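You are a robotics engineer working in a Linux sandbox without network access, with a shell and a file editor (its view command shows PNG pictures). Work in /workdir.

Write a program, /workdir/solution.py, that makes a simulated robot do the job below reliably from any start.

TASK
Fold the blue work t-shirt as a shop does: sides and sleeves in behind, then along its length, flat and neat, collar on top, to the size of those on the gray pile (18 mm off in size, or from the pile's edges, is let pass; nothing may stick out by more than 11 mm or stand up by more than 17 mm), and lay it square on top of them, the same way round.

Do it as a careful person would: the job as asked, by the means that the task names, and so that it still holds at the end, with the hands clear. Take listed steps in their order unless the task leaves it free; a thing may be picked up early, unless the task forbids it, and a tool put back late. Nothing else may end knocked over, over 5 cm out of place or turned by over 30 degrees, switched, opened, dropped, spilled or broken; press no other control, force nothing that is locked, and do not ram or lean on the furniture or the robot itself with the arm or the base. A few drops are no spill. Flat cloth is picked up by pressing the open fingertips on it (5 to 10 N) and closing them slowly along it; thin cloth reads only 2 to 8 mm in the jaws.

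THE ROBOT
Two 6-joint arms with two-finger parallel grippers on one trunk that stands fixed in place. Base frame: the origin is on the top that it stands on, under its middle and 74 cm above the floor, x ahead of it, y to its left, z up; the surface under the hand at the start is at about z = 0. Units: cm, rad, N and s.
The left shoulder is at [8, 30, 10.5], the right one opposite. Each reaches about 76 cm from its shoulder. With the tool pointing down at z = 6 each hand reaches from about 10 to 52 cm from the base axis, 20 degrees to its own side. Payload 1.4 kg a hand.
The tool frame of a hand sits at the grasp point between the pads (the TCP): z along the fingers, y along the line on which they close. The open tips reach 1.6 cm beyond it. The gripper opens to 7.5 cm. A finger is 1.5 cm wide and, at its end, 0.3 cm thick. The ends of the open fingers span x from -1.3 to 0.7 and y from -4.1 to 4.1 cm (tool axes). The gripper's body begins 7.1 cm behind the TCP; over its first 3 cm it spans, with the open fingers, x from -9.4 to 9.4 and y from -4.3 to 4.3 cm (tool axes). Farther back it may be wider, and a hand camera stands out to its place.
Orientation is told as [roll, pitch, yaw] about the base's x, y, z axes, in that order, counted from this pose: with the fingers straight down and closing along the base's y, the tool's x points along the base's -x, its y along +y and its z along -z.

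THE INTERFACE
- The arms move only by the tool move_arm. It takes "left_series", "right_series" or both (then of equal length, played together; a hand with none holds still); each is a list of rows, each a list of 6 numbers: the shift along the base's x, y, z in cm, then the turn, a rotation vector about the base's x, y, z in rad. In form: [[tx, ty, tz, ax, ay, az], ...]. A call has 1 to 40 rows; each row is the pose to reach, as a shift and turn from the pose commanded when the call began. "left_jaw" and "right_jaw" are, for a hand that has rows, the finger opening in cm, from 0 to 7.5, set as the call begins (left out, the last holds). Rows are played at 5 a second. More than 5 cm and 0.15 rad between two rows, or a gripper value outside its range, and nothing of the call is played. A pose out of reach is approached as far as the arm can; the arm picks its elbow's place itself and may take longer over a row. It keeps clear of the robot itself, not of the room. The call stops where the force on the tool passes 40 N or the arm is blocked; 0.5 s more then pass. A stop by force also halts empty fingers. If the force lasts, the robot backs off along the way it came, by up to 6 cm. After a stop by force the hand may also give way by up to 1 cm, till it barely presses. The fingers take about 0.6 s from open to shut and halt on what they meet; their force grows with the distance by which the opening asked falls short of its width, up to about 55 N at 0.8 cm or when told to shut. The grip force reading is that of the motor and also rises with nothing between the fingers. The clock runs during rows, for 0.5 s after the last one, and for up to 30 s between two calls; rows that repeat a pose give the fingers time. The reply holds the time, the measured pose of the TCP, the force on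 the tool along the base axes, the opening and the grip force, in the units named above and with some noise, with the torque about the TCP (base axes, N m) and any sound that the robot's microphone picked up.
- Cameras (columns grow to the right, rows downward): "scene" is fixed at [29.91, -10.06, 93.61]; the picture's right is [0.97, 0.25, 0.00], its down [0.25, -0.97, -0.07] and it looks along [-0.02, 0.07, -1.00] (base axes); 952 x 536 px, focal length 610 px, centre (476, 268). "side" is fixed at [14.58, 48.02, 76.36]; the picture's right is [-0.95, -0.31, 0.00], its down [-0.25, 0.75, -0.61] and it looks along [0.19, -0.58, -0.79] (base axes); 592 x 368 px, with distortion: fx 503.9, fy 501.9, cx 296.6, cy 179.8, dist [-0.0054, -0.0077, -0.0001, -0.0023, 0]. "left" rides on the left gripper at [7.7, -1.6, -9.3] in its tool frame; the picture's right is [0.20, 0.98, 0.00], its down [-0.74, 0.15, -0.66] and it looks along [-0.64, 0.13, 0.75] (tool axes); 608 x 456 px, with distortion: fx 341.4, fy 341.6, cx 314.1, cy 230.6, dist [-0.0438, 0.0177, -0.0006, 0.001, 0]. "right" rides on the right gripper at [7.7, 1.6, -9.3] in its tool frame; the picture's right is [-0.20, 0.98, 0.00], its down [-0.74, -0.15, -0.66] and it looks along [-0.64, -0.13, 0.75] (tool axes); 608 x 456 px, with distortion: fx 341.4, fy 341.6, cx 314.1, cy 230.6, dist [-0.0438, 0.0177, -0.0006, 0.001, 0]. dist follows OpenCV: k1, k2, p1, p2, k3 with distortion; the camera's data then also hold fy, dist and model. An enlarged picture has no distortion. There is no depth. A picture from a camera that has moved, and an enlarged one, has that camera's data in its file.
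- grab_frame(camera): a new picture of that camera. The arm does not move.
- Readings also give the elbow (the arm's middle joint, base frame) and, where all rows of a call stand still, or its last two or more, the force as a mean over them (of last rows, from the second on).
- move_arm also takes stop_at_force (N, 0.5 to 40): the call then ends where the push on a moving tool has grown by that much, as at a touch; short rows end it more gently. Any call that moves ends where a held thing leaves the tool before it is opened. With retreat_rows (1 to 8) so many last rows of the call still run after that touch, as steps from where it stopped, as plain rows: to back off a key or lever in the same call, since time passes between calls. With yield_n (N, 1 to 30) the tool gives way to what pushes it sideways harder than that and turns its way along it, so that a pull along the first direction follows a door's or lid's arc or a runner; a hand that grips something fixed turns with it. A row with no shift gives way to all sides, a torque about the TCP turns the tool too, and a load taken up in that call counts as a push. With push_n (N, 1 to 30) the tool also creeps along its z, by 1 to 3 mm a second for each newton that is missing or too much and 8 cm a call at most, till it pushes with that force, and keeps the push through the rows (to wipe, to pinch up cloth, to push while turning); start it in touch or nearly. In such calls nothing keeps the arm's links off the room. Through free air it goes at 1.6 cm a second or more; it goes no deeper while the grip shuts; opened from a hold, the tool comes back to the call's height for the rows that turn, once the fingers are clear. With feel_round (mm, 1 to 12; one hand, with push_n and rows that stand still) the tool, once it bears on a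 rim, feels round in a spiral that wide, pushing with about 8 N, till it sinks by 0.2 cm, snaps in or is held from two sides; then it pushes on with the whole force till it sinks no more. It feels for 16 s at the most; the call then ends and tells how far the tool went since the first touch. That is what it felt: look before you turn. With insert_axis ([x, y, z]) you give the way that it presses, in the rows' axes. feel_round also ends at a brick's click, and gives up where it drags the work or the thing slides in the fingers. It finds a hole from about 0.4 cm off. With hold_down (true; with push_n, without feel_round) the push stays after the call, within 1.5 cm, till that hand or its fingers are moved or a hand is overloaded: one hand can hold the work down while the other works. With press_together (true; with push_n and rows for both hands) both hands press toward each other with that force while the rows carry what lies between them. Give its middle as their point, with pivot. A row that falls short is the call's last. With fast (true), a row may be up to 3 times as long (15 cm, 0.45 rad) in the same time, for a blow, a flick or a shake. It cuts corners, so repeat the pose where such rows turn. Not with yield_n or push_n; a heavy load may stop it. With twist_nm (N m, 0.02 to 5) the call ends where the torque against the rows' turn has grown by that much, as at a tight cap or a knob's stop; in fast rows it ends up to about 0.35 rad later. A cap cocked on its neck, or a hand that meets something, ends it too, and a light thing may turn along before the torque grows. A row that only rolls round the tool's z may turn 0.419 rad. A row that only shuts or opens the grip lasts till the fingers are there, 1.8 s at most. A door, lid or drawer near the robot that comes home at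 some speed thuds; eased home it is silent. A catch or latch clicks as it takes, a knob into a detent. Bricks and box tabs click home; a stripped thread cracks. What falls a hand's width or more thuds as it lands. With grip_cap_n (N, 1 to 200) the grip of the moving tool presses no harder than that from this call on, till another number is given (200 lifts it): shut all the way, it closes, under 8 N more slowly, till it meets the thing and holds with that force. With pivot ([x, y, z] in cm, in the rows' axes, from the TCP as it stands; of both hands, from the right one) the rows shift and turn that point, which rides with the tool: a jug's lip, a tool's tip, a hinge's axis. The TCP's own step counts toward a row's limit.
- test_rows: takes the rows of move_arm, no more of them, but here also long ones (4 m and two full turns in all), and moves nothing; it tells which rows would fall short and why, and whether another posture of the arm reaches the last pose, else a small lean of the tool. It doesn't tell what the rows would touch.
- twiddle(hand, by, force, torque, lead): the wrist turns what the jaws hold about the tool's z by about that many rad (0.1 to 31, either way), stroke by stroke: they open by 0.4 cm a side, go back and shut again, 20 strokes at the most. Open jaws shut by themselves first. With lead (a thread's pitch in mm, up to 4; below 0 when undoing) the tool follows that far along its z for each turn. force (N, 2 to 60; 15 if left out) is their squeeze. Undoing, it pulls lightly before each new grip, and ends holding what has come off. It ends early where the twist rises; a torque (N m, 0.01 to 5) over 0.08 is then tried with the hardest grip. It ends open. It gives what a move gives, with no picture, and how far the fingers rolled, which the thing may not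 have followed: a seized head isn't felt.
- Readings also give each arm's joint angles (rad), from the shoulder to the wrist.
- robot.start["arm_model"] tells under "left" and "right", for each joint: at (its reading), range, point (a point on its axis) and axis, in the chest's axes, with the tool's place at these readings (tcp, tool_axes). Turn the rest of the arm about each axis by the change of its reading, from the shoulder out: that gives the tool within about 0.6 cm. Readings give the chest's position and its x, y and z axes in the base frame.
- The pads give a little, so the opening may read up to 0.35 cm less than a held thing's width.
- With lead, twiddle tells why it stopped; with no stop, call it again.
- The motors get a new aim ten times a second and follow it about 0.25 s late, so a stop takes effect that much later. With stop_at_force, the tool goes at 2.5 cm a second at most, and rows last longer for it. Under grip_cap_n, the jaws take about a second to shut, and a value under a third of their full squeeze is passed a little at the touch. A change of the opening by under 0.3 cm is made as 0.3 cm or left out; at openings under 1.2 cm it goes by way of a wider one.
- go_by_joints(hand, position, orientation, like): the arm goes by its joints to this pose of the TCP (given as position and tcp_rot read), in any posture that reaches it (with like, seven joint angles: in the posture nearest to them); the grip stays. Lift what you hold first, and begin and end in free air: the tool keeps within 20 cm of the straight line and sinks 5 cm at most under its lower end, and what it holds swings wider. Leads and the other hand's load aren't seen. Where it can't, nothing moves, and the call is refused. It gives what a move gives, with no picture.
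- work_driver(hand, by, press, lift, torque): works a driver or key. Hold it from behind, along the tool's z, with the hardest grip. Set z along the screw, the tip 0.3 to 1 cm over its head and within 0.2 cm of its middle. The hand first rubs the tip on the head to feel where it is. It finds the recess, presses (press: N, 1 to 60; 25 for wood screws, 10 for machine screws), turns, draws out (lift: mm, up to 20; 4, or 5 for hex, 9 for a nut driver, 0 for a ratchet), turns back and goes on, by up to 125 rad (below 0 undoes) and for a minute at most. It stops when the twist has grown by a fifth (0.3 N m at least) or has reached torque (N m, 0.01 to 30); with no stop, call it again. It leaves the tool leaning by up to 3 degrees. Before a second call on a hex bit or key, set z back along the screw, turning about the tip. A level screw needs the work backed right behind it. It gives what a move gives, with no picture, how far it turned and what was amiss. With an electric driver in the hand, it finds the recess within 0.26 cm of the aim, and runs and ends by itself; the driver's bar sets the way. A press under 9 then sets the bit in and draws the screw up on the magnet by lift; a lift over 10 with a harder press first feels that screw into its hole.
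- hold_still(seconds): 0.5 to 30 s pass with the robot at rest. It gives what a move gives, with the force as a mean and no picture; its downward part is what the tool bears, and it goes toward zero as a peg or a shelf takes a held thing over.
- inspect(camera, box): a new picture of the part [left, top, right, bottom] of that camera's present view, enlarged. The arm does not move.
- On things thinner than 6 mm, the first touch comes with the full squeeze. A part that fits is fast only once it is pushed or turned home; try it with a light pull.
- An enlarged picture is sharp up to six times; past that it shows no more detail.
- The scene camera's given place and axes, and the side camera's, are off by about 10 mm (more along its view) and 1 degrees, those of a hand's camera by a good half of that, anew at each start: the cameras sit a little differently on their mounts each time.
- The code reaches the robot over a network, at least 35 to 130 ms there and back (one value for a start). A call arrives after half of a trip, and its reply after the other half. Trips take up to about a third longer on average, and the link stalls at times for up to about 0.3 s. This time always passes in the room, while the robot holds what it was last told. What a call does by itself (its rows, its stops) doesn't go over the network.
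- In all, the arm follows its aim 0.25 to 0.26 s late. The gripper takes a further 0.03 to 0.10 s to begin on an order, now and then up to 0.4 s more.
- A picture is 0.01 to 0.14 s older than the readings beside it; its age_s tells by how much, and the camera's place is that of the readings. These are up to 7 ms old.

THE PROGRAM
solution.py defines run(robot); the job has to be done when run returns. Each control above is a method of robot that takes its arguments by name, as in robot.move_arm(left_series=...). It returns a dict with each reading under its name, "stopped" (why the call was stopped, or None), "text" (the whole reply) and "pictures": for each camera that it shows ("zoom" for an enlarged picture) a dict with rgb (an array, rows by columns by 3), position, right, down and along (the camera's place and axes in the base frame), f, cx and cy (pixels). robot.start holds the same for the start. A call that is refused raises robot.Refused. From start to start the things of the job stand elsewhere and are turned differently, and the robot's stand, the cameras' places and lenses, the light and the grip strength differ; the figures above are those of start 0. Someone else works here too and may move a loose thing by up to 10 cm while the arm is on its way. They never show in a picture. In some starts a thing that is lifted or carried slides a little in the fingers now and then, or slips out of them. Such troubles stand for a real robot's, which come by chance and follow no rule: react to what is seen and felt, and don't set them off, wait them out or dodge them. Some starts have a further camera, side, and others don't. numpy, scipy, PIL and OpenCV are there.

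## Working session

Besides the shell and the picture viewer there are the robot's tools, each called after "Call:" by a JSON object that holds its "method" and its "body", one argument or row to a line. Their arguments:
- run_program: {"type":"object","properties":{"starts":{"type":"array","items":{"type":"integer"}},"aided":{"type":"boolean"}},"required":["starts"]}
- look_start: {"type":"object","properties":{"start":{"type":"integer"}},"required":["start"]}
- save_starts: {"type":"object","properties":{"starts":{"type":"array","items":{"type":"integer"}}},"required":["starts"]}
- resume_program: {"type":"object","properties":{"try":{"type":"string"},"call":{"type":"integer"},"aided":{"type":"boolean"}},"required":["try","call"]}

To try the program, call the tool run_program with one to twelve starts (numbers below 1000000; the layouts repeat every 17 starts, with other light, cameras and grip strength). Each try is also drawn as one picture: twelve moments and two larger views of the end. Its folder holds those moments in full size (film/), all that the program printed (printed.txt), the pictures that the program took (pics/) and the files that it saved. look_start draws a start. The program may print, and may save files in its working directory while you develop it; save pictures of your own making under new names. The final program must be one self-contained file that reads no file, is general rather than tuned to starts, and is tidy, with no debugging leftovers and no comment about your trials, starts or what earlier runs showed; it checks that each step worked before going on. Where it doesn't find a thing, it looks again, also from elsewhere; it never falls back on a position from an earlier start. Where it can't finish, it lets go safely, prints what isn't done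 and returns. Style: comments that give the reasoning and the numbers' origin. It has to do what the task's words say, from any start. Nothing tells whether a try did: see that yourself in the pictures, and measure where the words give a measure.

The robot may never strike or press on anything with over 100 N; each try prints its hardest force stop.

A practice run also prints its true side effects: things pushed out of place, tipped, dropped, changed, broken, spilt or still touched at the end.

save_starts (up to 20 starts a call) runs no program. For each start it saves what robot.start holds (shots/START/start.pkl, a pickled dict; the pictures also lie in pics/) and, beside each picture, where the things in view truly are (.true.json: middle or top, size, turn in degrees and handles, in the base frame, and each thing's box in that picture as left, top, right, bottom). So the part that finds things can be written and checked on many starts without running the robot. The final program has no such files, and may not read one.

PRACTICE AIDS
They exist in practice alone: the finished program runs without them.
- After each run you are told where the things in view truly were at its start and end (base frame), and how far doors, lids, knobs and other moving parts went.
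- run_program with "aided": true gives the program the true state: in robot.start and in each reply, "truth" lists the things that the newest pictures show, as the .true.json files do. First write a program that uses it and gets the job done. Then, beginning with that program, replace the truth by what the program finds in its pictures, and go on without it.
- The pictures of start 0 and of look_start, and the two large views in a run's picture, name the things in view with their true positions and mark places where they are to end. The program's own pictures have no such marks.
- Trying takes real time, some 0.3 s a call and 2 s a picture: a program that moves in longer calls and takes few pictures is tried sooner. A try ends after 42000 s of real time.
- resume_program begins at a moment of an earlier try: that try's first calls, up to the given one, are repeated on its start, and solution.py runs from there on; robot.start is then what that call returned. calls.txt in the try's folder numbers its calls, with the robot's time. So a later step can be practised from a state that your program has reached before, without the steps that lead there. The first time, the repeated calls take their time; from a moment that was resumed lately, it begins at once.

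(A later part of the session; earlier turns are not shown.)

```bash
cd /workdir; cat dev/base4.py
```

```text
import time, json, pickle
import numpy as np, cv2
from scipy.linalg import block_diag
from scipy.spatial.transform import Rotation as Rot
DOWN=np.diag([-1.,1,-1])
HANDS=('left','right')
BASE={'left':np.array([6.,30.]),'right':np.array([6.,-30.])}
TIP=1.7
rad=np.radians
np.set_printoptions(suppress=True,precision=2,linewidth=200)
def log(*a):
    with open('log.txt','a') as f: print(*a,file=f)
def unit(a): return np.array([np.cos(a),np.sin(a)])
def heading(d): return np.arctan2(d[1],d[0])
def wrap(a): return (a+np.pi)%(2*np.pi)-np.pi
ERR={h:np.zeros(6) for h in HANDS}
def tool(s):
    """state x,y,z (finger tips), yaw, a (lean along closing), b (lean along ridge) -> tcp, R"""
    s=np.asarray(s,float)
    (cy,ca,cb),(sy,sa,sb)=np.moveaxis(np.cos(s[...,3:]),-1,0),np.moveaxis(np.sin(s[...,3:]),-1,0)
    ridge=np.stack([cy,sy,0*cy],-1); y=np.stack([-sy*ca,cy*ca,sa],-1); dn=np.stack([-sy*sa,cy*sa,-ca],-1)
    z=dn*cb[...,None]+ridge*sb[...,None]; x=dn*sb[...,None]-ridge*cb[...,None]
    return s[...,:3]-TIP*z,np.stack([x,y,z],-1)
def hidden(h,tip,R,e=None):
    """true = read + shift, turn (base frame)"""
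    e=ERR[h] if e is None else e
    out=(tip-np.r_[BASE[h],0])*[1,1,0]; out=out/np.linalg.norm(out,axis=-1,keepdims=True); side=np.cross([0,0,1.],out); z=R[...,2]
    return e[0]*out+e[1]*side+[0,0,e[2]],e[3]*np.cross(z,side)+e[4]*side+e[5]*z
def turned(w,R):
    V=np.swapaxes(R,-1,-2); w=w[...,None,:]; c=np.cross(w,V)
    return np.swapaxes(V+c+.5*np.cross(w,c),-1,-2)
def command(h,s):
    s=np.asarray(s,float); R=tool(s)[1]; d,w=hidden(h,s[...,:3],R); R=turned(-w,R)
    return s[...,:3]-d-TIP*R[...,2],R
BALLS=np.array([[-4.4,0,-16.5],[-4.4,0,-12],[-5.5,0,-8.2],[-2,0,-8.2],[8.6,1.7,-10.4],[3.5,1,-11],[-7.3,3.2,-6.7],[-7.3,-3.2,-6.7],[-3.6,3,-4.2],[-3.6,-3,-4.2],[-.7,2.5,-1],[-.7,-2.5,-1]])
RADII=np.array([4.5,4.5,4.5,4.5,4.5,4.5,4.2,3.6,4,4,2.2,1.5,2.3,2.3,2.2,2.2,1.8,1.8,4.3])
def arm(h,s,balls=False):
    p,R=command(h,s)
    W=p-R@np.array([4.4,0,16.5])
    dx,dy=W[...,0]-BASE[h][0],W[...,1]-BASE[h][1]; r=np.hypot(dx,dy); c,n=dx/r,dy/r
    def loc(v): return c*v[...,0]+n*v[...,1],c*v[...,1]-n*v[...,0],v[...,2]
    zx,zy,zz=loc(R[...,2]); side=np.arcsin(np.clip(zy,-1,1)); pit=np.arctan2(zx,-zz)
    roll=np.arctan2(loc(R[...,0])[1],loc(R[...,1])[1])
    u=r-2-7.4*np.sin(pit); v=W[...,2]-10.5+7.4*np.cos(pit)
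    D=np.hypot(u,v); a,b=26.4,25.22; Dc=np.minimum(D,a+b-1e-6)
    q1=np.arctan2(u,v)-np.arccos(np.clip((a*a+Dc*Dc-b*b)/(2*a*Dc),-1,1))
    q2=np.pi-np.arccos(np.clip((a*a+b*b-Dc*Dc)/(2*a*b),-1,1))+0.2403
    q3=np.pi-pit-q1-q2
    ex=6+c*(2+a*np.sin(q1)+np.minimum(0,-6*np.cos(q1+q2)))
    cam=p[...,2]+R[...,2,:]@BALLS[4]-np.minimum(np.asarray(s)[...,2],6)
    M=np.array([(a+b-D)/10,q1+1.53,3.05-q2,1.535-abs(q3),1.53-abs(side),2.055-abs(roll),(ex+5.5)/20,(r-10)/20,(cam-2.5)/10])
    if balls==2: return M
    if not balls: return M.min(0)
    def at(rr,z): return np.stack([6+c*(2+rr),BASE[h][1]+n*(2+rr),10.5+z],-1)
    E=at(a*np.sin(q1),a*np.cos(q1)); J=at(u,v); E2=at(a*np.sin(q1)-6*np.cos(q1+q2),a*np.cos(q1)+6*np.sin(q1+q2))
    B=np.concatenate([np.stack([at(.7*a*np.sin(q1),.7*a*np.cos(q1)),E,.75*E2+.25*J,.5*E2+.5*J,.25*E2+.75*J,J],-2),p[...,None,:]+(BALLS*[1,1 if h=='right' else -1,1])@np.swapaxes(R,-1,-2),at(r-2+7.3*np.cos(pit),W[...,2]-10.5+7.3*np.sin(pit))[...,None,:]],-2)
    pole=(np.hypot(B[...,0],B[...,1])-RADII).min(-1)-3
    return np.minimum(M.min(0),pole/20),B
def margin(h,s): return arm(h,s)
def gap(B1,B2):
    d=(B1*B1).sum(-1)[...,:,None]+(B2*B2).sum(-1)[...,None,:]-2*B1@np.swapaxes(B2,-1,-2)
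    return (np.sqrt(np.maximum(d,0))-RADII-RADII[:,None]).min((-1,-2))
GA=GB=rad(np.arange(-66,67,6.))
def plan(h,path,first=None,last=None,wa=1.,wb=1.,twist=30.,a0=0.,other=None):
    """path rows x,y,z,yaw -> rows with leans"""
    path=np.asarray(path,float); n=len(path)
    S=np.zeros((n,len(GA),len(GB),6)); S[...,:4]=path[:,None,None,:4]; S[...,4]=GA[:,None]; S[...,5]=GB
    m,B=arm(h,S,True)
    if other is not None: m=np.minimum(m,gap(B,other[:,None,None])/16)
    short=np.maximum(0.05-m,0)
    cost=wa*(S[...,4]-np.reshape(a0,(-1,1,1)))**2+wb*S[...,5]**2+300*short+3*(short>0)
    for i,e in ((0,first),(-1,last)):
        if e is not None:
            for k in (0,1):
                if e[k] is not None: cost[i]+=(3e4 if i==0 else 300)*(S[i,...,4+k]-e[k])**2
    moves=[(i,j) for i in(-1,0,1) for j in(-1,0,1)]
    acc=cost[0]; back=[]
    for t in range(1,n):
        pad=np.pad(acc,1,constant_values=1e9)
        o=np.array([pad[1+i:1+i+len(GA),1+j:1+j+len(GB)]+0.01*abs(i)+0.01*twist*abs(j) for i,j in moves])
        back.append(o.argmin(0)); acc=o.min(0)+cost[t]
    i,j=np.unravel_index(acc.argmin(),acc.shape); L=[(GA[i],GB[j])]
    for bk in back[::-1]:
        di,dj=moves[bk[i,j]]; i+=di; j+=dj; L.append((GA[i],GB[j]))
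    L=np.array(L[::-1])
    if n>2: L[1:-1]=(L[:-2]+2*L[1:-1]+L[2:])/4
    return np.c_[path[:,:4],L]
def lean2(rows,twist=8.):
    """rows (n,2,5) -> states; both arms' leans together"""
    n=len(rows); S=np.concatenate([rows,0*rows[...,:1]],-1); wish=S[...,4:].copy().ravel()
    def short(S):
        M=[arm(h,S[...,i,:],2) for i,h in enumerate(HANDS)]; (m1,B1),(m2,B2)=[arm(h,S[...,i,:],True) for i,h in enumerate(HANDS)]
        M=np.concatenate(M+[[m1,m2,gap(B1,B2)/15]]); return np.moveaxis(.2*np.logaddexp(0,(.04-M)/.02),0,-1)
    w=np.tile([.3,.6,.3,.6],(n,1)); w[0]=[1e4,3,1e4,3]; D=np.diff(np.eye(n),axis=0); Q=np.kron(D.T@D,np.diag([3,3*twist,3,3*twist])); w=w.ravel()
    dS=np.zeros((5,n,2,6)); dS[1:,:,:,4:]=.01*np.eye(4).reshape(4,1,2,2); dS[:,0,:,2]=3
    for lim in np.geomspace(.25,.01,30):
        r=short(S+dS); J=np.moveaxis((r[1:]-r[0])/.01,0,-1); x=S[...,4:].ravel()
        g=np.einsum('nki,nk->ni',J,r[0]).ravel()+w*(x-wish)+Q@x
        Hs=Q+np.diag(w+.3)+block_diag(*(2*np.swapaxes(J,1,2)@J))
        S[...,4:]-=np.clip(np.linalg.solve(Hs,g),-lim,lim).reshape(n,2,2)
    return S
def plan2(rows,first,**kw):
    """rows (n,2,5): x,y,z,yaw,wished lean"""
    S=[plan(h,rows[:,i],first[i],a0=rows[:,i,4],**kw) for i,h in enumerate(HANDS)]
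    for i in (0,1,0):
        B=[arm(h,s,True)[1] for h,s in zip(HANDS,S)]
        if gap(*B).min()>.7: break
        S[i]=plan(HANDS[i],rows[:,i],first[i],a0=rows[:,i,4],other=B[1-i],**kw)
    return np.stack(S,1)
def quality(S):
    (m1,B1),(m2,B2)=[arm(h,S[:,i],True) for i,h in enumerate(HANDS)]; g=gap(B1,B2)
    return f'L {m1.min():.2f}@{m1.argmin()}:{arm("left",S[m1.argmin(),0],2).argmin()} R {m2.min():.2f}@{m2.argmin()}:{arm("right",S[m2.argmin(),1],2).argmin()} gap {g.min():.1f}@{g.argmin()} n {len(S)}'
def line(way,step=2.5,turn=0.085,ease=True):
    """way: (k, hands, 4+) waypoints -> rows, evenly paced, eased at both ends"""
    way=np.asarray(way,float)
    d=np.diff(way,axis=0); seg=np.maximum(np.linalg.norm(d[...,:3],axis=-1)/step,np.linalg.norm(d[...,3:],axis=-1)/turn).max(1)+1e-6
    s=np.r_[0,np.cumsum(seg)]
    n=int(np.ceil(s[-1]))+(2 if ease else 0); w=np.ones(n)
    if ease and n>=4: w[[0,-1]]=1/3; w[[1,-2]]=2/3
    t=np.r_[0,np.cumsum(w)]/w.sum()*s[-1]
    f=way.reshape(len(way),-1)
    return np.stack([np.interp(t,s,c) for c in f.T],1).reshape((n+1,)+way.shape[1:])
def legal(rows):
    """split rows (n,hands,6) that step too far"""
    p,R=tool(rows); ang=np.arccos(np.clip(((R[1:]*R[:-1]).sum((-1,-2))-1)/2,-1,1))
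    k=np.ceil(np.maximum(np.linalg.norm(np.diff(p,axis=0),axis=-1)/4.8,ang/.143).max(1)+1e-9).astype(int)
    out=np.concatenate([np.linspace(a,b,n+1)[1:] for a,b,n in zip(rows[:-1],rows[1:],k)])
    return out if k.max()==1 else legal(np.concatenate([rows[:1],out]))
class Arms:
    def __init__(s,robot):
        s.r=robot; s.last=robot.start
        s.cmd={h:s.state(h) for h in HANDS}; s.sent={h:s.read(h) for h in HANDS}
        s.t0=time.time(); s.n=0; s.truth=robot.start.get('truth')
    def read(s,h): return np.array(s.last[h+'_position']),Rot.from_euler('xyz',s.last[h+'_tcp_rot']).as_matrix()@DOWN
    def state(s,h):
        M=Rot.from_euler('xyz',s.last[h+'_tcp_rot'])
        tip=np.array(s.last[h+'_position'])+TIP*M.apply([0,0,-1]); d,w=hidden(h,tip,M.as_matrix()@DOWN)
        return np.r_[tip+d,(Rot.from_rotvec(w)*M).as_euler('ZXY')*[1,1,-1]]
    def show(s,tag,hands=HANDS):
        o=s.last
        log(f"[{s.n}] {tag} t={o['t']:.1f} real={time.time()-s.t0:.0f} stopped={o['stopped']}")
        for h in hands:
            x=s.state(h); e=x-s.cmd[h]
            log('    ',h,x[:3],np.degrees(x[3:]).round(),'err',e[:3],np.degrees(wrap(e[3:])).round(1),'F',o[h+'_ft_force'],'w',o[h+'_gripper_width'],'g',o[h+'_grasp_force'])
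        extra=[l for l in o['text'].split('\n') if not l.startswith(('left','right','t:','chest'))]
        if extra: log('     TEXT',extra)
    def follow(s,hs,rows,jaw={},tag='',**kw):
        """rows (n,hands,6), the first of which is replaced by the present command"""
        rows=np.array(rows,float); rows[0]=[s.cmd[h] for h in hs]; rows=rows[1:] if kw.get('fast') else legal(rows)
        full=np.stack([rows[:,hs.index(h)] if h in hs else np.tile(s.cmd[h],(len(rows),1)) for h in HANDS],1)
        q=quality(full)
        if ' -' in q: log('   !!',tag,q)
        for i in range(0,len(rows),40):
            a=dict(kw)
            for j,h in enumerate(hs):
                p0,R0=s.sent[h]; p,R=command(h,rows[i:i+40,j]); R=Rot.from_matrix(R).as_matrix(); s.sent[h]=p[-1],R[-1]
                a[h+'_series']=np.c_[p-p0,Rot.from_matrix(R@R0.T).as_rotvec()].round(5).tolist()
                if h in jaw and i==0: a[h+'_jaw']=jaw[h]
            s.last=s.r.move_arm(**a); s.n+=1
            for j,h in enumerate(hs): s.cmd[h]=rows[i:i+40,j][-1].copy()
            s.show(tag,hs); bad=False
            for h in hs:
                x=s.state(h)
                if s.last['stopped'] or np.linalg.norm((x-s.cmd[h])[:2])>4: log('   !! resync',h); x[3]=s.cmd[h][3]+wrap(x[3]-s.cmd[h][3]); s.cmd[h]=x; s.sent[h]=s.read(h); bad=True
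            if bad: break
        return s.last
    def go(s,way,step=4.4,turn=0.135,**kw):
        hs=list(way); k=max(len(v) for v in way.values())
        W=np.array([[s.cmd[h] for h in hs]]+[[way[h][min(i,len(way[h])-1)] for h in hs] for i in range(k)])
        return s.follow(hs,line(W,step,turn,ease=False),**kw)
    def travel(s,goal,z=8,**kw):
        """back along the fingers, up, over, down with leans planned"""
        hs=[h for h in HANDS if h in goal]; W=[]
        for h in hs:
            a,b=s.cmd[h].copy(),np.array(goal[h],float); a1=a.copy()
            if a[2]<z: a1[:3]-=3*tool(a)[1][:,2]
            a2,b2=a1.copy(),b.copy(); a2[2]=max(a1[2],z); b2[2]=max(b[2],z); m=(a2+b2)/2; m[2]=b2[2]; W.append([a,a1,a2,m,b2,b])
        rows=line(np.swapaxes(W,0,1),4.2,0.09,ease=False)
        full={h:rows[:,hs.index(h)] if h in hs else np.tile(s.cmd[h],(len(rows),1)) for h in HANDS}
        for h in hs:
            o=HANDS[h=='left']; m,B=arm(h,full[h],True); O=arm(o,full[o],True)[1]
            if m.min()<.03 or gap(B,O).min()<1:
                full[h][1:-1]=plan(h,full[h],first=full[h][0,4:],last=full[h][-1,4:],wa=.05,wb=.05,twist=1,other=O)[1:-1]
        s.follow(hs,np.stack([full[h] for h in hs],1),**kw)
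    def stay(s,hands,n,**kw):
        return s.follow(list(hands),[[s.cmd[h] for h in hands]]*(n+1),**kw)
    def snap(s,tag,*cams):
        out={}
        for c in cams:
            try: o=s.r.grab_frame(camera=c)
            except s.r.Refused as e: continue
            s.n+=1; out[c]=o['pictures'][c]
            if o.get('truth') and any('blue' in t['name'] for t in o['truth']): s.truth=o['truth']
            for t in o.get('truth') or []:
                if 'gray' in t['name'] and t['centre'][2]>2: s.pile=(t['centre'],t['yaw'])
            if out[c] is not None:
                cv2.imwrite(f'{tag}_{c}.jpg',out[c]['rgb'][...,::-1],[1,95])
                json.dump({**{k:np.asarray(v).tolist() for k,v in out[c].items() if k!='rgb'},'truth':o.get('truth'),'err':ERR.get(c,np.zeros(6)).tolist(),'read':{k:v for k,v in s.last.items() if k.startswith(('left','right'))}},open(f'{tag}_{c}.json','w'))
        if s.truth and 'scene' in cams: log('  TRUTH',tag,s.n,json.dumps([{k:v for k,v in t.items() if k not in('box','name')} for t in s.truth if 'blue' in t['name']][0])); log('  PILE',getattr(s,'pile',None))
        return out
def blue(truth): return [t for t in truth if 'blue' in t['name']][0]
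def shirt_frame(truth):
    c=np.array(blue(truth)['own_corners'])[:,:2]
    hem=(c[0]+c[1])/2; u=(c[0]-c[1]);u/=np.linalg.norm(u); v=np.array([u[1],-u[0]])
    return hem,u,v
def pile_frame(truth):
    t=max([t for t in truth if 'gray' in t['name']],key=lambda t:t['centre'][2])
    a=rad(t['yaw']-90); return np.array(t['centre'][:2]),np.array([np.cos(a),np.sin(a)]),a

from scipy.ndimage import map_coordinates
HALF=np.array([[18.23,0],[18.23,29.5],[22.1,27.9],[28.15,37.6],[27.45,38.6],[17.2,44.7],[12.1,46.7],[6.85,48.65],[5.8,49.8],[4.3,48.75],[2.2,48.3],[0,48.15]])
POLY=np.vstack([HALF,(HALF[:-1]*[-1,1])[::-1]])
def sdist(Q):
    a=POLY; d=np.roll(POLY,-1,0)-a; r=Q[:,None]-a; t=np.clip((r*d).sum(-1)/(d*d).sum(-1),0,1); e=r-t[...,None]*d; n=np.linalg.norm(e,axis=-1); i=n.argmin(1); k=np.arange(len(Q))
    return n[k,i]*np.sign(e[k,i,0]*d[i,1]-e[k,i,1]*d[i,0])
def lens(p):
    K=np.array([[p['f'],0,p['cx']],[0,p.get('fy',p['f']),p['cy']],[0,0,1.]])
    return K,np.array(p.get('dist',np.zeros(5)),float),Rot.from_matrix(np.array([p['right'],p['down'],p['along']]).T).as_matrix(),np.array(p['position'],float)
def rays(p,E):
    K,D,R,c=lens(p); return np.c_[cv2.undistortPoints(np.asarray(E,float)[:,None],K,D)[:,0],np.ones(len(E))]@R.T
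def edges(rgb):
    f=cv2.GaussianBlur(rgb.astype(np.float32),(0,0),1.0); b=(f[...,2]-f[...,0])/(f.sum(2)+30); g=f[...,0]
    m=cv2.morphologyEx((b>0.1).astype(np.uint8),cv2.MORPH_OPEN,np.ones((3,3))); out=[]
    for c in cv2.findContours(m,cv2.RETR_EXTERNAL,cv2.CHAIN_APPROX_NONE)[0]:
        if len(c)<60: continue
        c=c[:,0].astype(float); t=np.roll(c,-4,0)-np.roll(c,4,0); n=np.c_[-t[:,1],t[:,0]]; n/=np.linalg.norm(n,axis=1)[:,None]+1e-9
        c,n=c[::3],n[::3]; k=np.arange(-5,8.1,.5); S=c[:,None]+n[:,None]*k[:,None]
        pr=map_coordinates(g,[S[...,1],S[...,0]],order=1,cval=-1); ok=(pr.min(1)>=0)&(pr[:,-1]>1.8*pr[:,0]+15)
        i=np.diff(pr,axis=1).argmax(1); out+=list((c+n*(k[i]+.25)[:,None])[ok])
    return np.array(out)
def solve(res,sg,scales=(30,30,15,15,8,8,4,4,2,2,2)):
    x=np.zeros(len(sg)); I=np.eye(len(sg))
    for c in scales:
        r=res(x*sg); J=np.stack([(res((x+.01*e)*sg)-r)*100 for e in I],1); w=1/(1+(r/c)**2)**2/c**2/6; w[np.abs(J).max(1)>500]=0
        x-=np.linalg.solve(J.T@(w[:,None]*J)+I,J.T@(w*r)+x)
    return x*sg,res(x*sg)
def hand_error(h,views,hem,u,v):
    """views: (picture, tcp, R as read)"""
    V=[]
    for p,tcp,R in views:
        D=rays(p,edges(p['rgb'])); V.append((D[D[:,2]/np.linalg.norm(D,axis=1)<-.3],np.array(p['position']),tcp+TIP*R[:,2],R))
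    def res(x):
        out=[]
        for D,c,tip,R in V:
            d,w=hidden(h,tip,R,x); r=Rot.from_rotvec(w); c=tip+d+r.apply(c-tip+R@x[6:9]); d=(r*Rot.from_rotvec(R@x[9:])).apply(D); t=(.3-c[2])/d[:,2]; P=c[:2]+d[:,:2]*t[:,None]-hem
            out.append(sdist(np.c_[P@u,P@v])*340/t)
        return np.concatenate(out)
    x,r=solve(res,np.array([.3,.3,.2,.04,.05,.05,.4,.4,.4,.008,.008,.008]))
    return x,(abs(r)<2).mean()
```

```bash
cd /workdir; cat dev/c7.py dev/e7.py
```

```text
def pinch(A,tag,hs,S0,opening,floor,force=8.5):
    up=S0.copy(); up[:,2]=floor+3
    A.travel(dict(zip(hs,up)),z=floor+4,jaw={h:opening for h in hs},tag=tag+' above')
    dn=S0.copy(); dn[:,2]=floor-.7
    A.go({h:[d] for h,d in zip(hs,dn)},step=1.7,tag=tag+' touch')
    for i,h in enumerate(hs):
        x=A.state(h); dn[i,2]=x[2]-force*np.linalg.norm(x[:2]-BASE[h])/225
    A.go({h:[d] for h,d in zip(hs,dn)},tag=tag+' press')
    A.snap(tag+'0',*hs)
    A.stay(hs,1,jaw={h:0 for h in hs},tag=tag+' close',grip_cap_n=40)
    if max(A.last[h+'_gripper_width'] for h in hs)>1.6: A.stay(hs,2,tag=tag+' close2')
    A.snap(tag+'1',*hs)
def grip_leans(hs,row):
    c=[]; B=[]
    for h,x in zip(hs,row):
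        m,b=arm(h,[[np.r_[x[:2],x[2]+dz,x[3],0,g] for g in GB] for dz in (0,3)],True); c.append(GB**2+300*np.maximum(.04-m.min(0),0)); B.append(b)
    if len(hs)==1: return [GB[c[0].argmin()]]
    t=c[0][:,None]+c[1]+5*np.maximum(1.2-gap(B[0][:,:,None],B[1][:,None]).min(0),0)
    return GB[list(np.unravel_index(t.argmin(),t.shape))]
def prepare(hs,legs,step=2.2,**kw):
    rows=[line(l,step) for l in legs]; allr=np.concatenate([rows[0]]+[r[1:] for r in rows[1:]])
    b=grip_leans(hs,allr[0])
    if kw.pop('joint',0): S=lean2(allr)
    else: S=plan2(allr,first=[(0,x) for x in b],**kw) if len(hs)==2 else plan(hs[0],allr[:,0],first=(0,b[0]),a0=allr[:,0,4],**kw)[:,None]
    k=np.r_[0,np.cumsum([len(r)-1 for r in rows])]
    if len(hs)==2: log('  PLAN',quality(S),np.degrees(S[k,:,4:]).round().astype(int).tolist())
    return [S[a:b+1] for a,b in zip(k[:-1],k[1:])]
def carry(A,tag,hs,legs,opening,floor=.3,cams=('scene','side')):
    hs=list(hs); pinch(A,tag,hs,legs[0][0],opening,floor)
    for j,S in enumerate(legs):
        A.follow(hs,S,tag=f'{tag} leg{j}')
        A.snap(f'{tag}{j+2}',*cams)
def side_fold(A,tag,hem,u,v,sg,V,drag,tilt,goal=None):
    yaw=heading(u); g=[hem+sg*u*V['half'][0]+v*V['hemv'],hem+sg*u*V['half'][1 if sg>0 else 2]+v*44.8]; span=np.linalg.norm(g[0]-g[1])
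    flip=-1 if yaw+np.pi/2-heading(g[1]-3*u-BASE['right'])>rad(118) else 1
    yw=[yaw-np.pi/2,yaw+flip*np.pi/2]
    def wp(l,r,t):
        d=np.array(r)-l; lose=span-np.sqrt(span**2-d@d)
        return [np.r_[g[0]-sg*u*l[0]+v*lose,l[1],yw[0],-sg*t],np.r_[g[1]-sg*u*r[0],r[1],yw[1],flip*sg*t]]
    R=np.array([(0,.4),(1.5,6),(5,12),(10,16.5),(15,17.3),(14,15.5),(7,12),(2,7),(-1.5,2.8),(-drag[1],1.5)])
    L=np.array([(0,.4),(1,3.5),(3,6.5),(6,18.7-V['half'][0]),(20.2-V['half'][0],19.2-V['half'][0]),(19.2-V['half'][0],15.7-V['half'][0]),(5,4.5),(1.5,3.2),(-1.5,2),(-drag[0],1.5)])
    if V['high']: L=np.array([(0,.4),(1.5,6),(5,12),(10,15),(14,14),(13,8),(7,4.8),(2,3.2),(-1.5,2),(-drag[0],1.5)])
    for Q,d in zip((L,R),drag): Q[5:-1,0]-=max(d-3,0)*np.array([.1,.35,.65,.9])
    T=rad(tilt)*np.array([0,0,0,.2,.5,.7,1,1,1,1])
    W=np.array([wp(*x) for x in zip(L,R,T)])
    legs=[W[:5],W[4:]]
    if goal is not None:
        h2,a2=goal; u2,v2=unit(a2),unit(a2-np.pi/2); E=W[-1].copy(); E[:,3]+=a2-yaw
        E[:,:2]=[h2+u2*((p-hem)@u)+v2*((p-hem)@v) for p in g]; legs.append([W[-1],E]); log('slide',E[:,:2]-W[-1,:,:2])
    carry(A,tag,HANDS,prepare(HANDS,legs),V['open'],cams=('scene',))
    A.stay(HANDS,1,jaw={h:3.5 for h in HANDS},tag=tag+' open')
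def bezier(p0,h0,p1,h1,n=14,k=.4):
    d=np.linalg.norm(p1-p0)*k; C=np.array([p0,p0+d*unit(h0),p1-d*unit(h1),p1]); t=np.linspace(0,1,n)[:,None]
    P=(1-t)**3*C[0]+3*t*(1-t)**2*C[1]+3*t*t*(1-t)*C[2]+t**3*C[3]; D=(1-t)**2*(C[1]-C[0])+2*t*(1-t)*(C[2]-C[1])+t*t*(C[3]-C[2])
    return P,np.unwrap(np.arctan2(D[:,1],D[:,0]))
def view_pose(h,X,prefer=None,avoid=None,n=40000):
    """pose from which the camera of hand h (jaws shut) sees all points X"""
    sy=1 if h=='right' else -1; c=X.mean(0); d=c[:2]-BASE[h]; q=np.random.default_rng(1).uniform(-1,1,(6,n))
    az=heading(d)+.9*q[0]; r=36+22*q[1]
    S=np.c_[BASE[h]+r[:,None]*unit(az).T,31+17*q[2],az+2*q[3],.8*q[4],.6*q[5]]
    S=S[arm(h,S)>.12]; p,R=tool(S); C=p+R@np.array([7.7,1.6*sy,-9.3]); D=(X-C[:,None])@R
    Y=D@np.array([[-.2*sy,.98,0],[-.74,-.15*sy,-.66],[-.64,-.13*sy,.75]]).T
    t=-7/np.minimum(D[...,0],-1e-6); y,z=1.6*sy+t*D[...,1],-9.3+t*D[...,2]
    ok=((abs(Y[...,0])<.82*Y[...,2])&(abs(Y[...,1])<.63*Y[...,2])&((z>2.2)|(abs(y)>.8+.33*(2-z)))).mean(1)
    E=C-c; dist=np.linalg.norm(E,axis=1); score=6*ok+(E[:,2]/dist)**2*50/np.maximum(dist,38)
    score-=5*((C[:,0]<20)&(abs(C[:,1])<20))
    if prefer is not None: score+=.5*np.minimum(E[:,:2]@prefer/10,1)
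    k=np.argsort(-score)[:200]; S,score=S[k],score[k]
    if avoid is not None: score-=np.maximum(5-gap(arm(h,S,True)[1][:,None],avoid).min(1),0)
    i=score.argmax(); log('view',h,S[i,:3],np.degrees(S[i,3:]).round(),'cam',C[k[i]],'ok',ok[k[i]],'dist',dist[k[i]].round())
    return S[i]
def box(c,a,l,w,z): return np.array([np.r_[c+i*l*unit(a)+j*w*unit(a+np.pi/2),z] for i in(-1,0,1) for j in(-1,0,1)])
def quick(S,speed):
    d=np.r_[0,np.cumsum(np.maximum(np.linalg.norm(np.diff(S[...,:3],axis=0),axis=-1)/(speed/5),np.linalg.norm(np.diff(S[...,3:],axis=0),axis=-1)/.36).max(1))]
    n=int(np.ceil(d[-1]))+1; w=np.ones(n); w[[0,-1]]=.5; t=np.r_[0,np.cumsum(w)]/w.sum()*d[-1]
    return np.stack([np.interp(t,d,c) for c in S.reshape(len(S),-1).T],1).reshape((n+1,)+S.shape[1:])
def frame(a): return np.array([unit(a),unit(a+np.pi/2)])
def package(A):
    t=blue(A.truth); C=np.array(t['corners'])[:,:2]; c=C.mean(0); f=heading(c-t['neck'][:2]); L=(C-c)@frame(f).T; M=np.sign(L)*[10.5,10.5]
    f+=np.arctan2((M[:,0]*L[:,1]-M[:,1]*L[:,0]).sum(),(M*L).sum())
    return c-.7*unit(f),f,C
def pile_gap(P,pc,pa): return np.linalg.norm(np.maximum(abs((P-pc)@frame(pa).T)-[13,11.5],0),axis=-1).min()
def run(robot):
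    A=Arms(robot); key=round(float(robot.start['pictures']['scene']['position'][0]),1)
    V=A.V=dict(half=(10.,10.1,10.6),hemv=4.,high=False,open=4.,tilt=30,w=8.4,open2=6.,mid=(28.3,-1),f=94,h0=17,H=17,speed=52,sig=5,zd=8.5,LQ=15.5,grip='D',stretch=.3,over=.5,inset=2.2); V.update(VAR.get(key,{})); log(V)
    hem,u,v=shirt_frame(A.truth); pc,pd,pa=pile_frame(A.truth); ALL=('scene','side','left','right'); y=heading(u)
    A.travel({'left':view_pose('left',box(pc,pa,13,11.5,4),unit(pa+np.pi/2)),'right':[30,-52,14,rad(40),0,0]},z=12,jaw={h:0 for h in HANDS}); A.snap('p',*ALL)
    for j,q in enumerate((((10,-25,-4),(40,25,-5)),((6,-60,0),(38,60,0)))):
        A.travel({h:plan(h,[np.r_[hem+p*v+d*u,13,y+rad(a)]])[0] for h,(p,a,d) in zip(HANDS,q)},z=12)
        if j==0: A.snap('w','left','right','scene')
    for h,p in A.snap('v','left','right').items():
        if p is None: continue
        hem,u,v=shirt_frame(A.truth)
        x,q=hand_error(h,[(p,*A.read(h))],hem,u,v); log('ERR',h,x[:3],np.degrees(x[3:6]),x[6:9],q)
        old=A.state(h); ERR[h][3:]=x[3:6]; A.cmd[h]+=A.state(h)-old
    side_fold(A,'a',hem,u,v,1,V,(3+np.clip(31-hem[0],0,10),3),V['tilt'])
    A.snap('a9','scene','side')
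    c=np.array(blue(A.truth)['own_corners'])[:,:2]; p,q=c[1],c[2]
    a=heading(q-p)+np.arctan2(27.5-18.23,38.65); v=unit(a); u=np.array([-v[1],v[0]]); hem=p+18.23*u
    f0=rad(V['f']); F=frame(f0); edge=np.linspace(-10.5,10.5,5)[:,None]*F[1]; h2=V['mid']+23.7*F[0]
    while pile_gap(h2+edge,pc,pa)<1: h2-=[0,.5]
    side_fold(A,'b',hem,u,v,-1,V,(3,3),V['tilt'],(h2,f0-np.pi/2))
    A.travel({'left':[27,31,9,rad(0),0,0],'right':[30,-36,9,rad(10),0,0]},z=8,tag='b park'); A.snap('b9','scene','side')
    t=blue(A.truth); C=np.array(t['corners'])[:,:2]; neck=np.array(t['neck'][:2])
    hem=C[np.argsort(C@v)[:2]].mean(0); a=heading(neck-hem); v=unit(a); u=np.array([-v[1],v[0]])
    mid=(neck+hem)/2+.2*v; f0=heading(-v); h0,H=V['h0'],V['H']; Lf=22.5; d=np.sqrt(Lf**2-h0**2); total=d+V['sig']+23.5
    end=((19 if V['f']>85 else 15)-mid[1])/-v[1]
    while pile_gap(mid-end*v+edge,pc,pa)<3 and mid[1]+end-total>-28: end-=.5
    end=max(end,total-mid[1]-(25.5 if V['f']>85 else 29)); k=total-end; sh=d-k
    def both(s,z,dw=0): return [np.r_[mid-s*v+sg*(V['w']+dw)*u,z,f0-np.pi/2,-rad(15)*(s>0)] for sg in ((1,-1) if V['f']>85 else (-1,1))]
    rise=[(0,.5)]+[(-k+np.sqrt(Lf**2-z*z)-d,z) for z in (2.5,8,13,h0)]; rise.insert(1,(-1.5,2))
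    e=sh+V['sig']; dH=np.sqrt(Lf**2-H*H)
    flip=[(-k,h0),(sh-4,H),(e+dH-2,H),(e+19.5,12)]; last=[flip[-1],(e+21.7,7),(e+23,3.5,V['stretch']),(end,2.2,V['stretch'])]
    log('flip',np.round(rise+flip).tolist(),'tent',mid+k*v,'end',mid-end*v)
    legs=prepare(HANDS,[[both(*c) for c in l] for l in (rise,flip,last)],joint=1); hs=list(HANDS)
    S0=legs[0][0].copy(); S0[:,:2]-=np.maximum(S0[:,5:],0)*1.6*u
    pinch(A,'c',hs,S0,V['open2'],.5)
    got=np.array([A.state(h)[:2] for h in HANDS])-legs[0][0,:,:2]; log('offset',got@u,got@v)
    for j,S in enumerate(legs):
        S=S.copy(); S[...,:2]+=(got@u)[:,None]*u
        if j==1: A.follow(hs,quick(S,V['speed']),tag=f'c leg{j}',fast=True)
        else: A.follow(hs,S,tag=f'c leg{j}')
        A.snap(f'c{j+2}',*ALL)
    A.stay(HANDS,1,jaw={h:4.5 for h in HANDS},tag='c open')
    A.travel({'left':[27,36,11,rad(30),0,0],'right':[28,-24,11,rad(30),0,0]},z=10,tag='c park'); A.snap('c9','scene','side','left')
    c,f,C=package(A); corner=C[(C@unit(f+np.pi/4)).argmax()]
    if V['grip']=='D': g=corner-V['inset']*unit(f+rad(40)); rel=rad(-50)
    elif V['grip']=='F': g=corner-[1.2,1.6]@frame(f); rel=rad(-90)
    else:
        e=heading(corner-C[(C@unit(f+np.pi*.75)).argmax()]); g=corner-[V['grip']-.6,V['inset']-.3]@frame(e); rel=rad(-8 if V['f']<85 else -25)
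    row=np.r_[g,1,f+rel,0]; pinch(A,'d',['left'],np.r_[row,grip_leans(['left'],[row])][None],6,1.,7.)
    x=A.state('left'); A.go({'left':[np.r_[x[:2]+1.5*unit(f+.6),6,A.cmd['left'][3:]]]},step=2.2,tag='d lift'); A.snap('d2',*ALL)
    for j,rest in enumerate((24,12,5,2,0,0)):
        if hasattr(A,'pile'): pc,pa=np.array(A.pile[0][:2]),rad(A.pile[1]-90)
        c,f,C=package(A); g=A.state('left')[:2]; gb=frame(f)@(g-c); dg=heading(gb); LQ=V['LQ']; goal=pc+gb@frame(pa)
        log('DRAG',j,'c',frame(pa)@(c-pc),'f',np.degrees(f-pa).round(1),'gb',gb)
        P,Hd=bezier(g-LQ*unit(f+dg),f+dg,goal-(LQ+5)*unit(pa+dg),pa+dg,k=.33,n=13); P=np.vstack([P,goal-LQ*unit(pa+dg)]); Hd=np.r_[Hd,pa+dg]
        if j==5 and abs(f-pa)<rad(3): break
        if j>=3: P=np.linspace(P[0],P[-1],14); hm=pa+dg+np.clip(wrap(heading(P[-1]-P[0])-pa-dg),-.3,.3)*(j==3); Hd=np.interp(range(14),[0,3,10,13],[f+dg,hm,hm,pa+dg])
        if j==5: P=np.linspace(P[0],P[0]+.05*unit(f+dg),14); Hd=np.linspace(f,pa,14)+dg
        W=np.array([np.r_[p+LQ*unit(h),0,h-dg+rel,0] for p,h in zip(P,Hd)])
        for p in W:
            d=p[:2]-BASE['left']; p[:2]=BASE['left']+d*max(1,17/np.linalg.norm(d)); p[3]=np.clip(p[3],heading(d)-rad(108),heading(d)+rad(108))
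        s=np.r_[0,np.cumsum(np.linalg.norm(np.diff(P,axis=0),axis=1))]; W[:,2]=np.interp(s[-1]-s,[0,10],[6.5,V['zd']]); W[0,:4]=A.cmd['left'][:4]
        if s[-1]<rest+.5 and rest: continue
        cut=np.array([np.interp(s[-1]-rest,s,q) for q in W.T]); W=np.vstack([W[s<s[-1]-rest],cut]); log('  expect f',np.degrees(np.interp(s[-1]-rest,s,Hd)-dg-pa).round(1))
        S=plan('left',line(W[:,None],2.2,ease=False)[:,0],first=A.cmd['left'][4:],twist=10)
        A.follow(['left'],S[:,None],tag=f'd leg{j}')
        if j<=1 and A.cmd['right'][2]<12: A.travel({'right':view_pose('right',box(pc-2*unit(pa+.8),pa,15,13,4),avoid=arm('left',S[-1:],True)[1])},z=12,jaw={'right':0})
        A.snap(f'd{j+3}',*ALL)
    A.go({'left':[A.cmd['left']-[0,0,.7,0,0,0]]},tag='down')
    A.stay(['left'],1,jaw={'left':5},tag='open')
    def look(tag,sg):
        A.travel({'left':view_pose('left',box(pc,pa,13,11.5,5),unit(pa+sg*np.pi/2))},z=13,tag='view'); A.stay(['left'],1,jaw={'left':0}); A.snap(tag,*ALL)
    def report(tag):
        pc,pa=(np.array(A.pile[0][:2]),rad(A.pile[1]-90)) if hasattr(A,'pile') else (pc0,pa0)
        c,f,C=package(A); L=(C-pc)@frame(pa).T; log('STATE',tag,frame(pa)@(c-pc),np.degrees(f-pa).round(1),L.round(1).tolist(),'top',blue(A.truth)['top_z'],'pile',pc,np.degrees(pa)); return pc,pa,L
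    pc0,pa0=pc,pa; look('e0',1); A.travel({'right':[30,-30,14,rad(30),0,0]},z=14)
    done=set()
    for j in range(4):
        pc,pa,L=report(j); L=[q for q in L if (q[0]>0,q[1]>0) not in done]
        if not L: break
        q=max(L,key=lambda q:abs(q[1])); sg=np.sign(q[1]); done.add((q[0]>0,q[1]>0))
        if abs(q[1])<11.3: break
        x=8 if q[0]>0 else -7.5; out=abs(q[1])+2.3
        W=np.array([np.r_[pc+[x,sg*y]@frame(pa),z,pa] for y,z in ((out,10),(out,3.2),(11.7,3.2),(11.2,4.5),(11-V['over'],4.6),(13,4.8),(13.5,10))])
        S=plan('left',line(W[:,None],1.5,ease=False)[:,0],wa=3); A.travel({'left':S[0]},z=10,tag='push above'); A.snap(f'f{j}a','left'); A.follow(['left'],S[:,None],tag='push'); A.snap(f'f{j}','left','scene','side')
    pc,pa,L=report('pushed'); look('e1',-1)
    for j,y in enumerate(V.get('pats',())):
        W=np.array([np.r_[pc+[9,y]@frame(pa),z,pa] for z in (11,5.2,11)]); S=plan('left',line(W[:,None],2,ease=False)[:,0],wa=9)
        A.travel({'left':S[0]},z=11,jaw={'left':5},tag='pat above'); A.follow(['left'],S[:,None],tag='pat'); A.snap(f'g{j}','left','scene'); report('pat')
    if 'pats' in V: look('e2',1)
```

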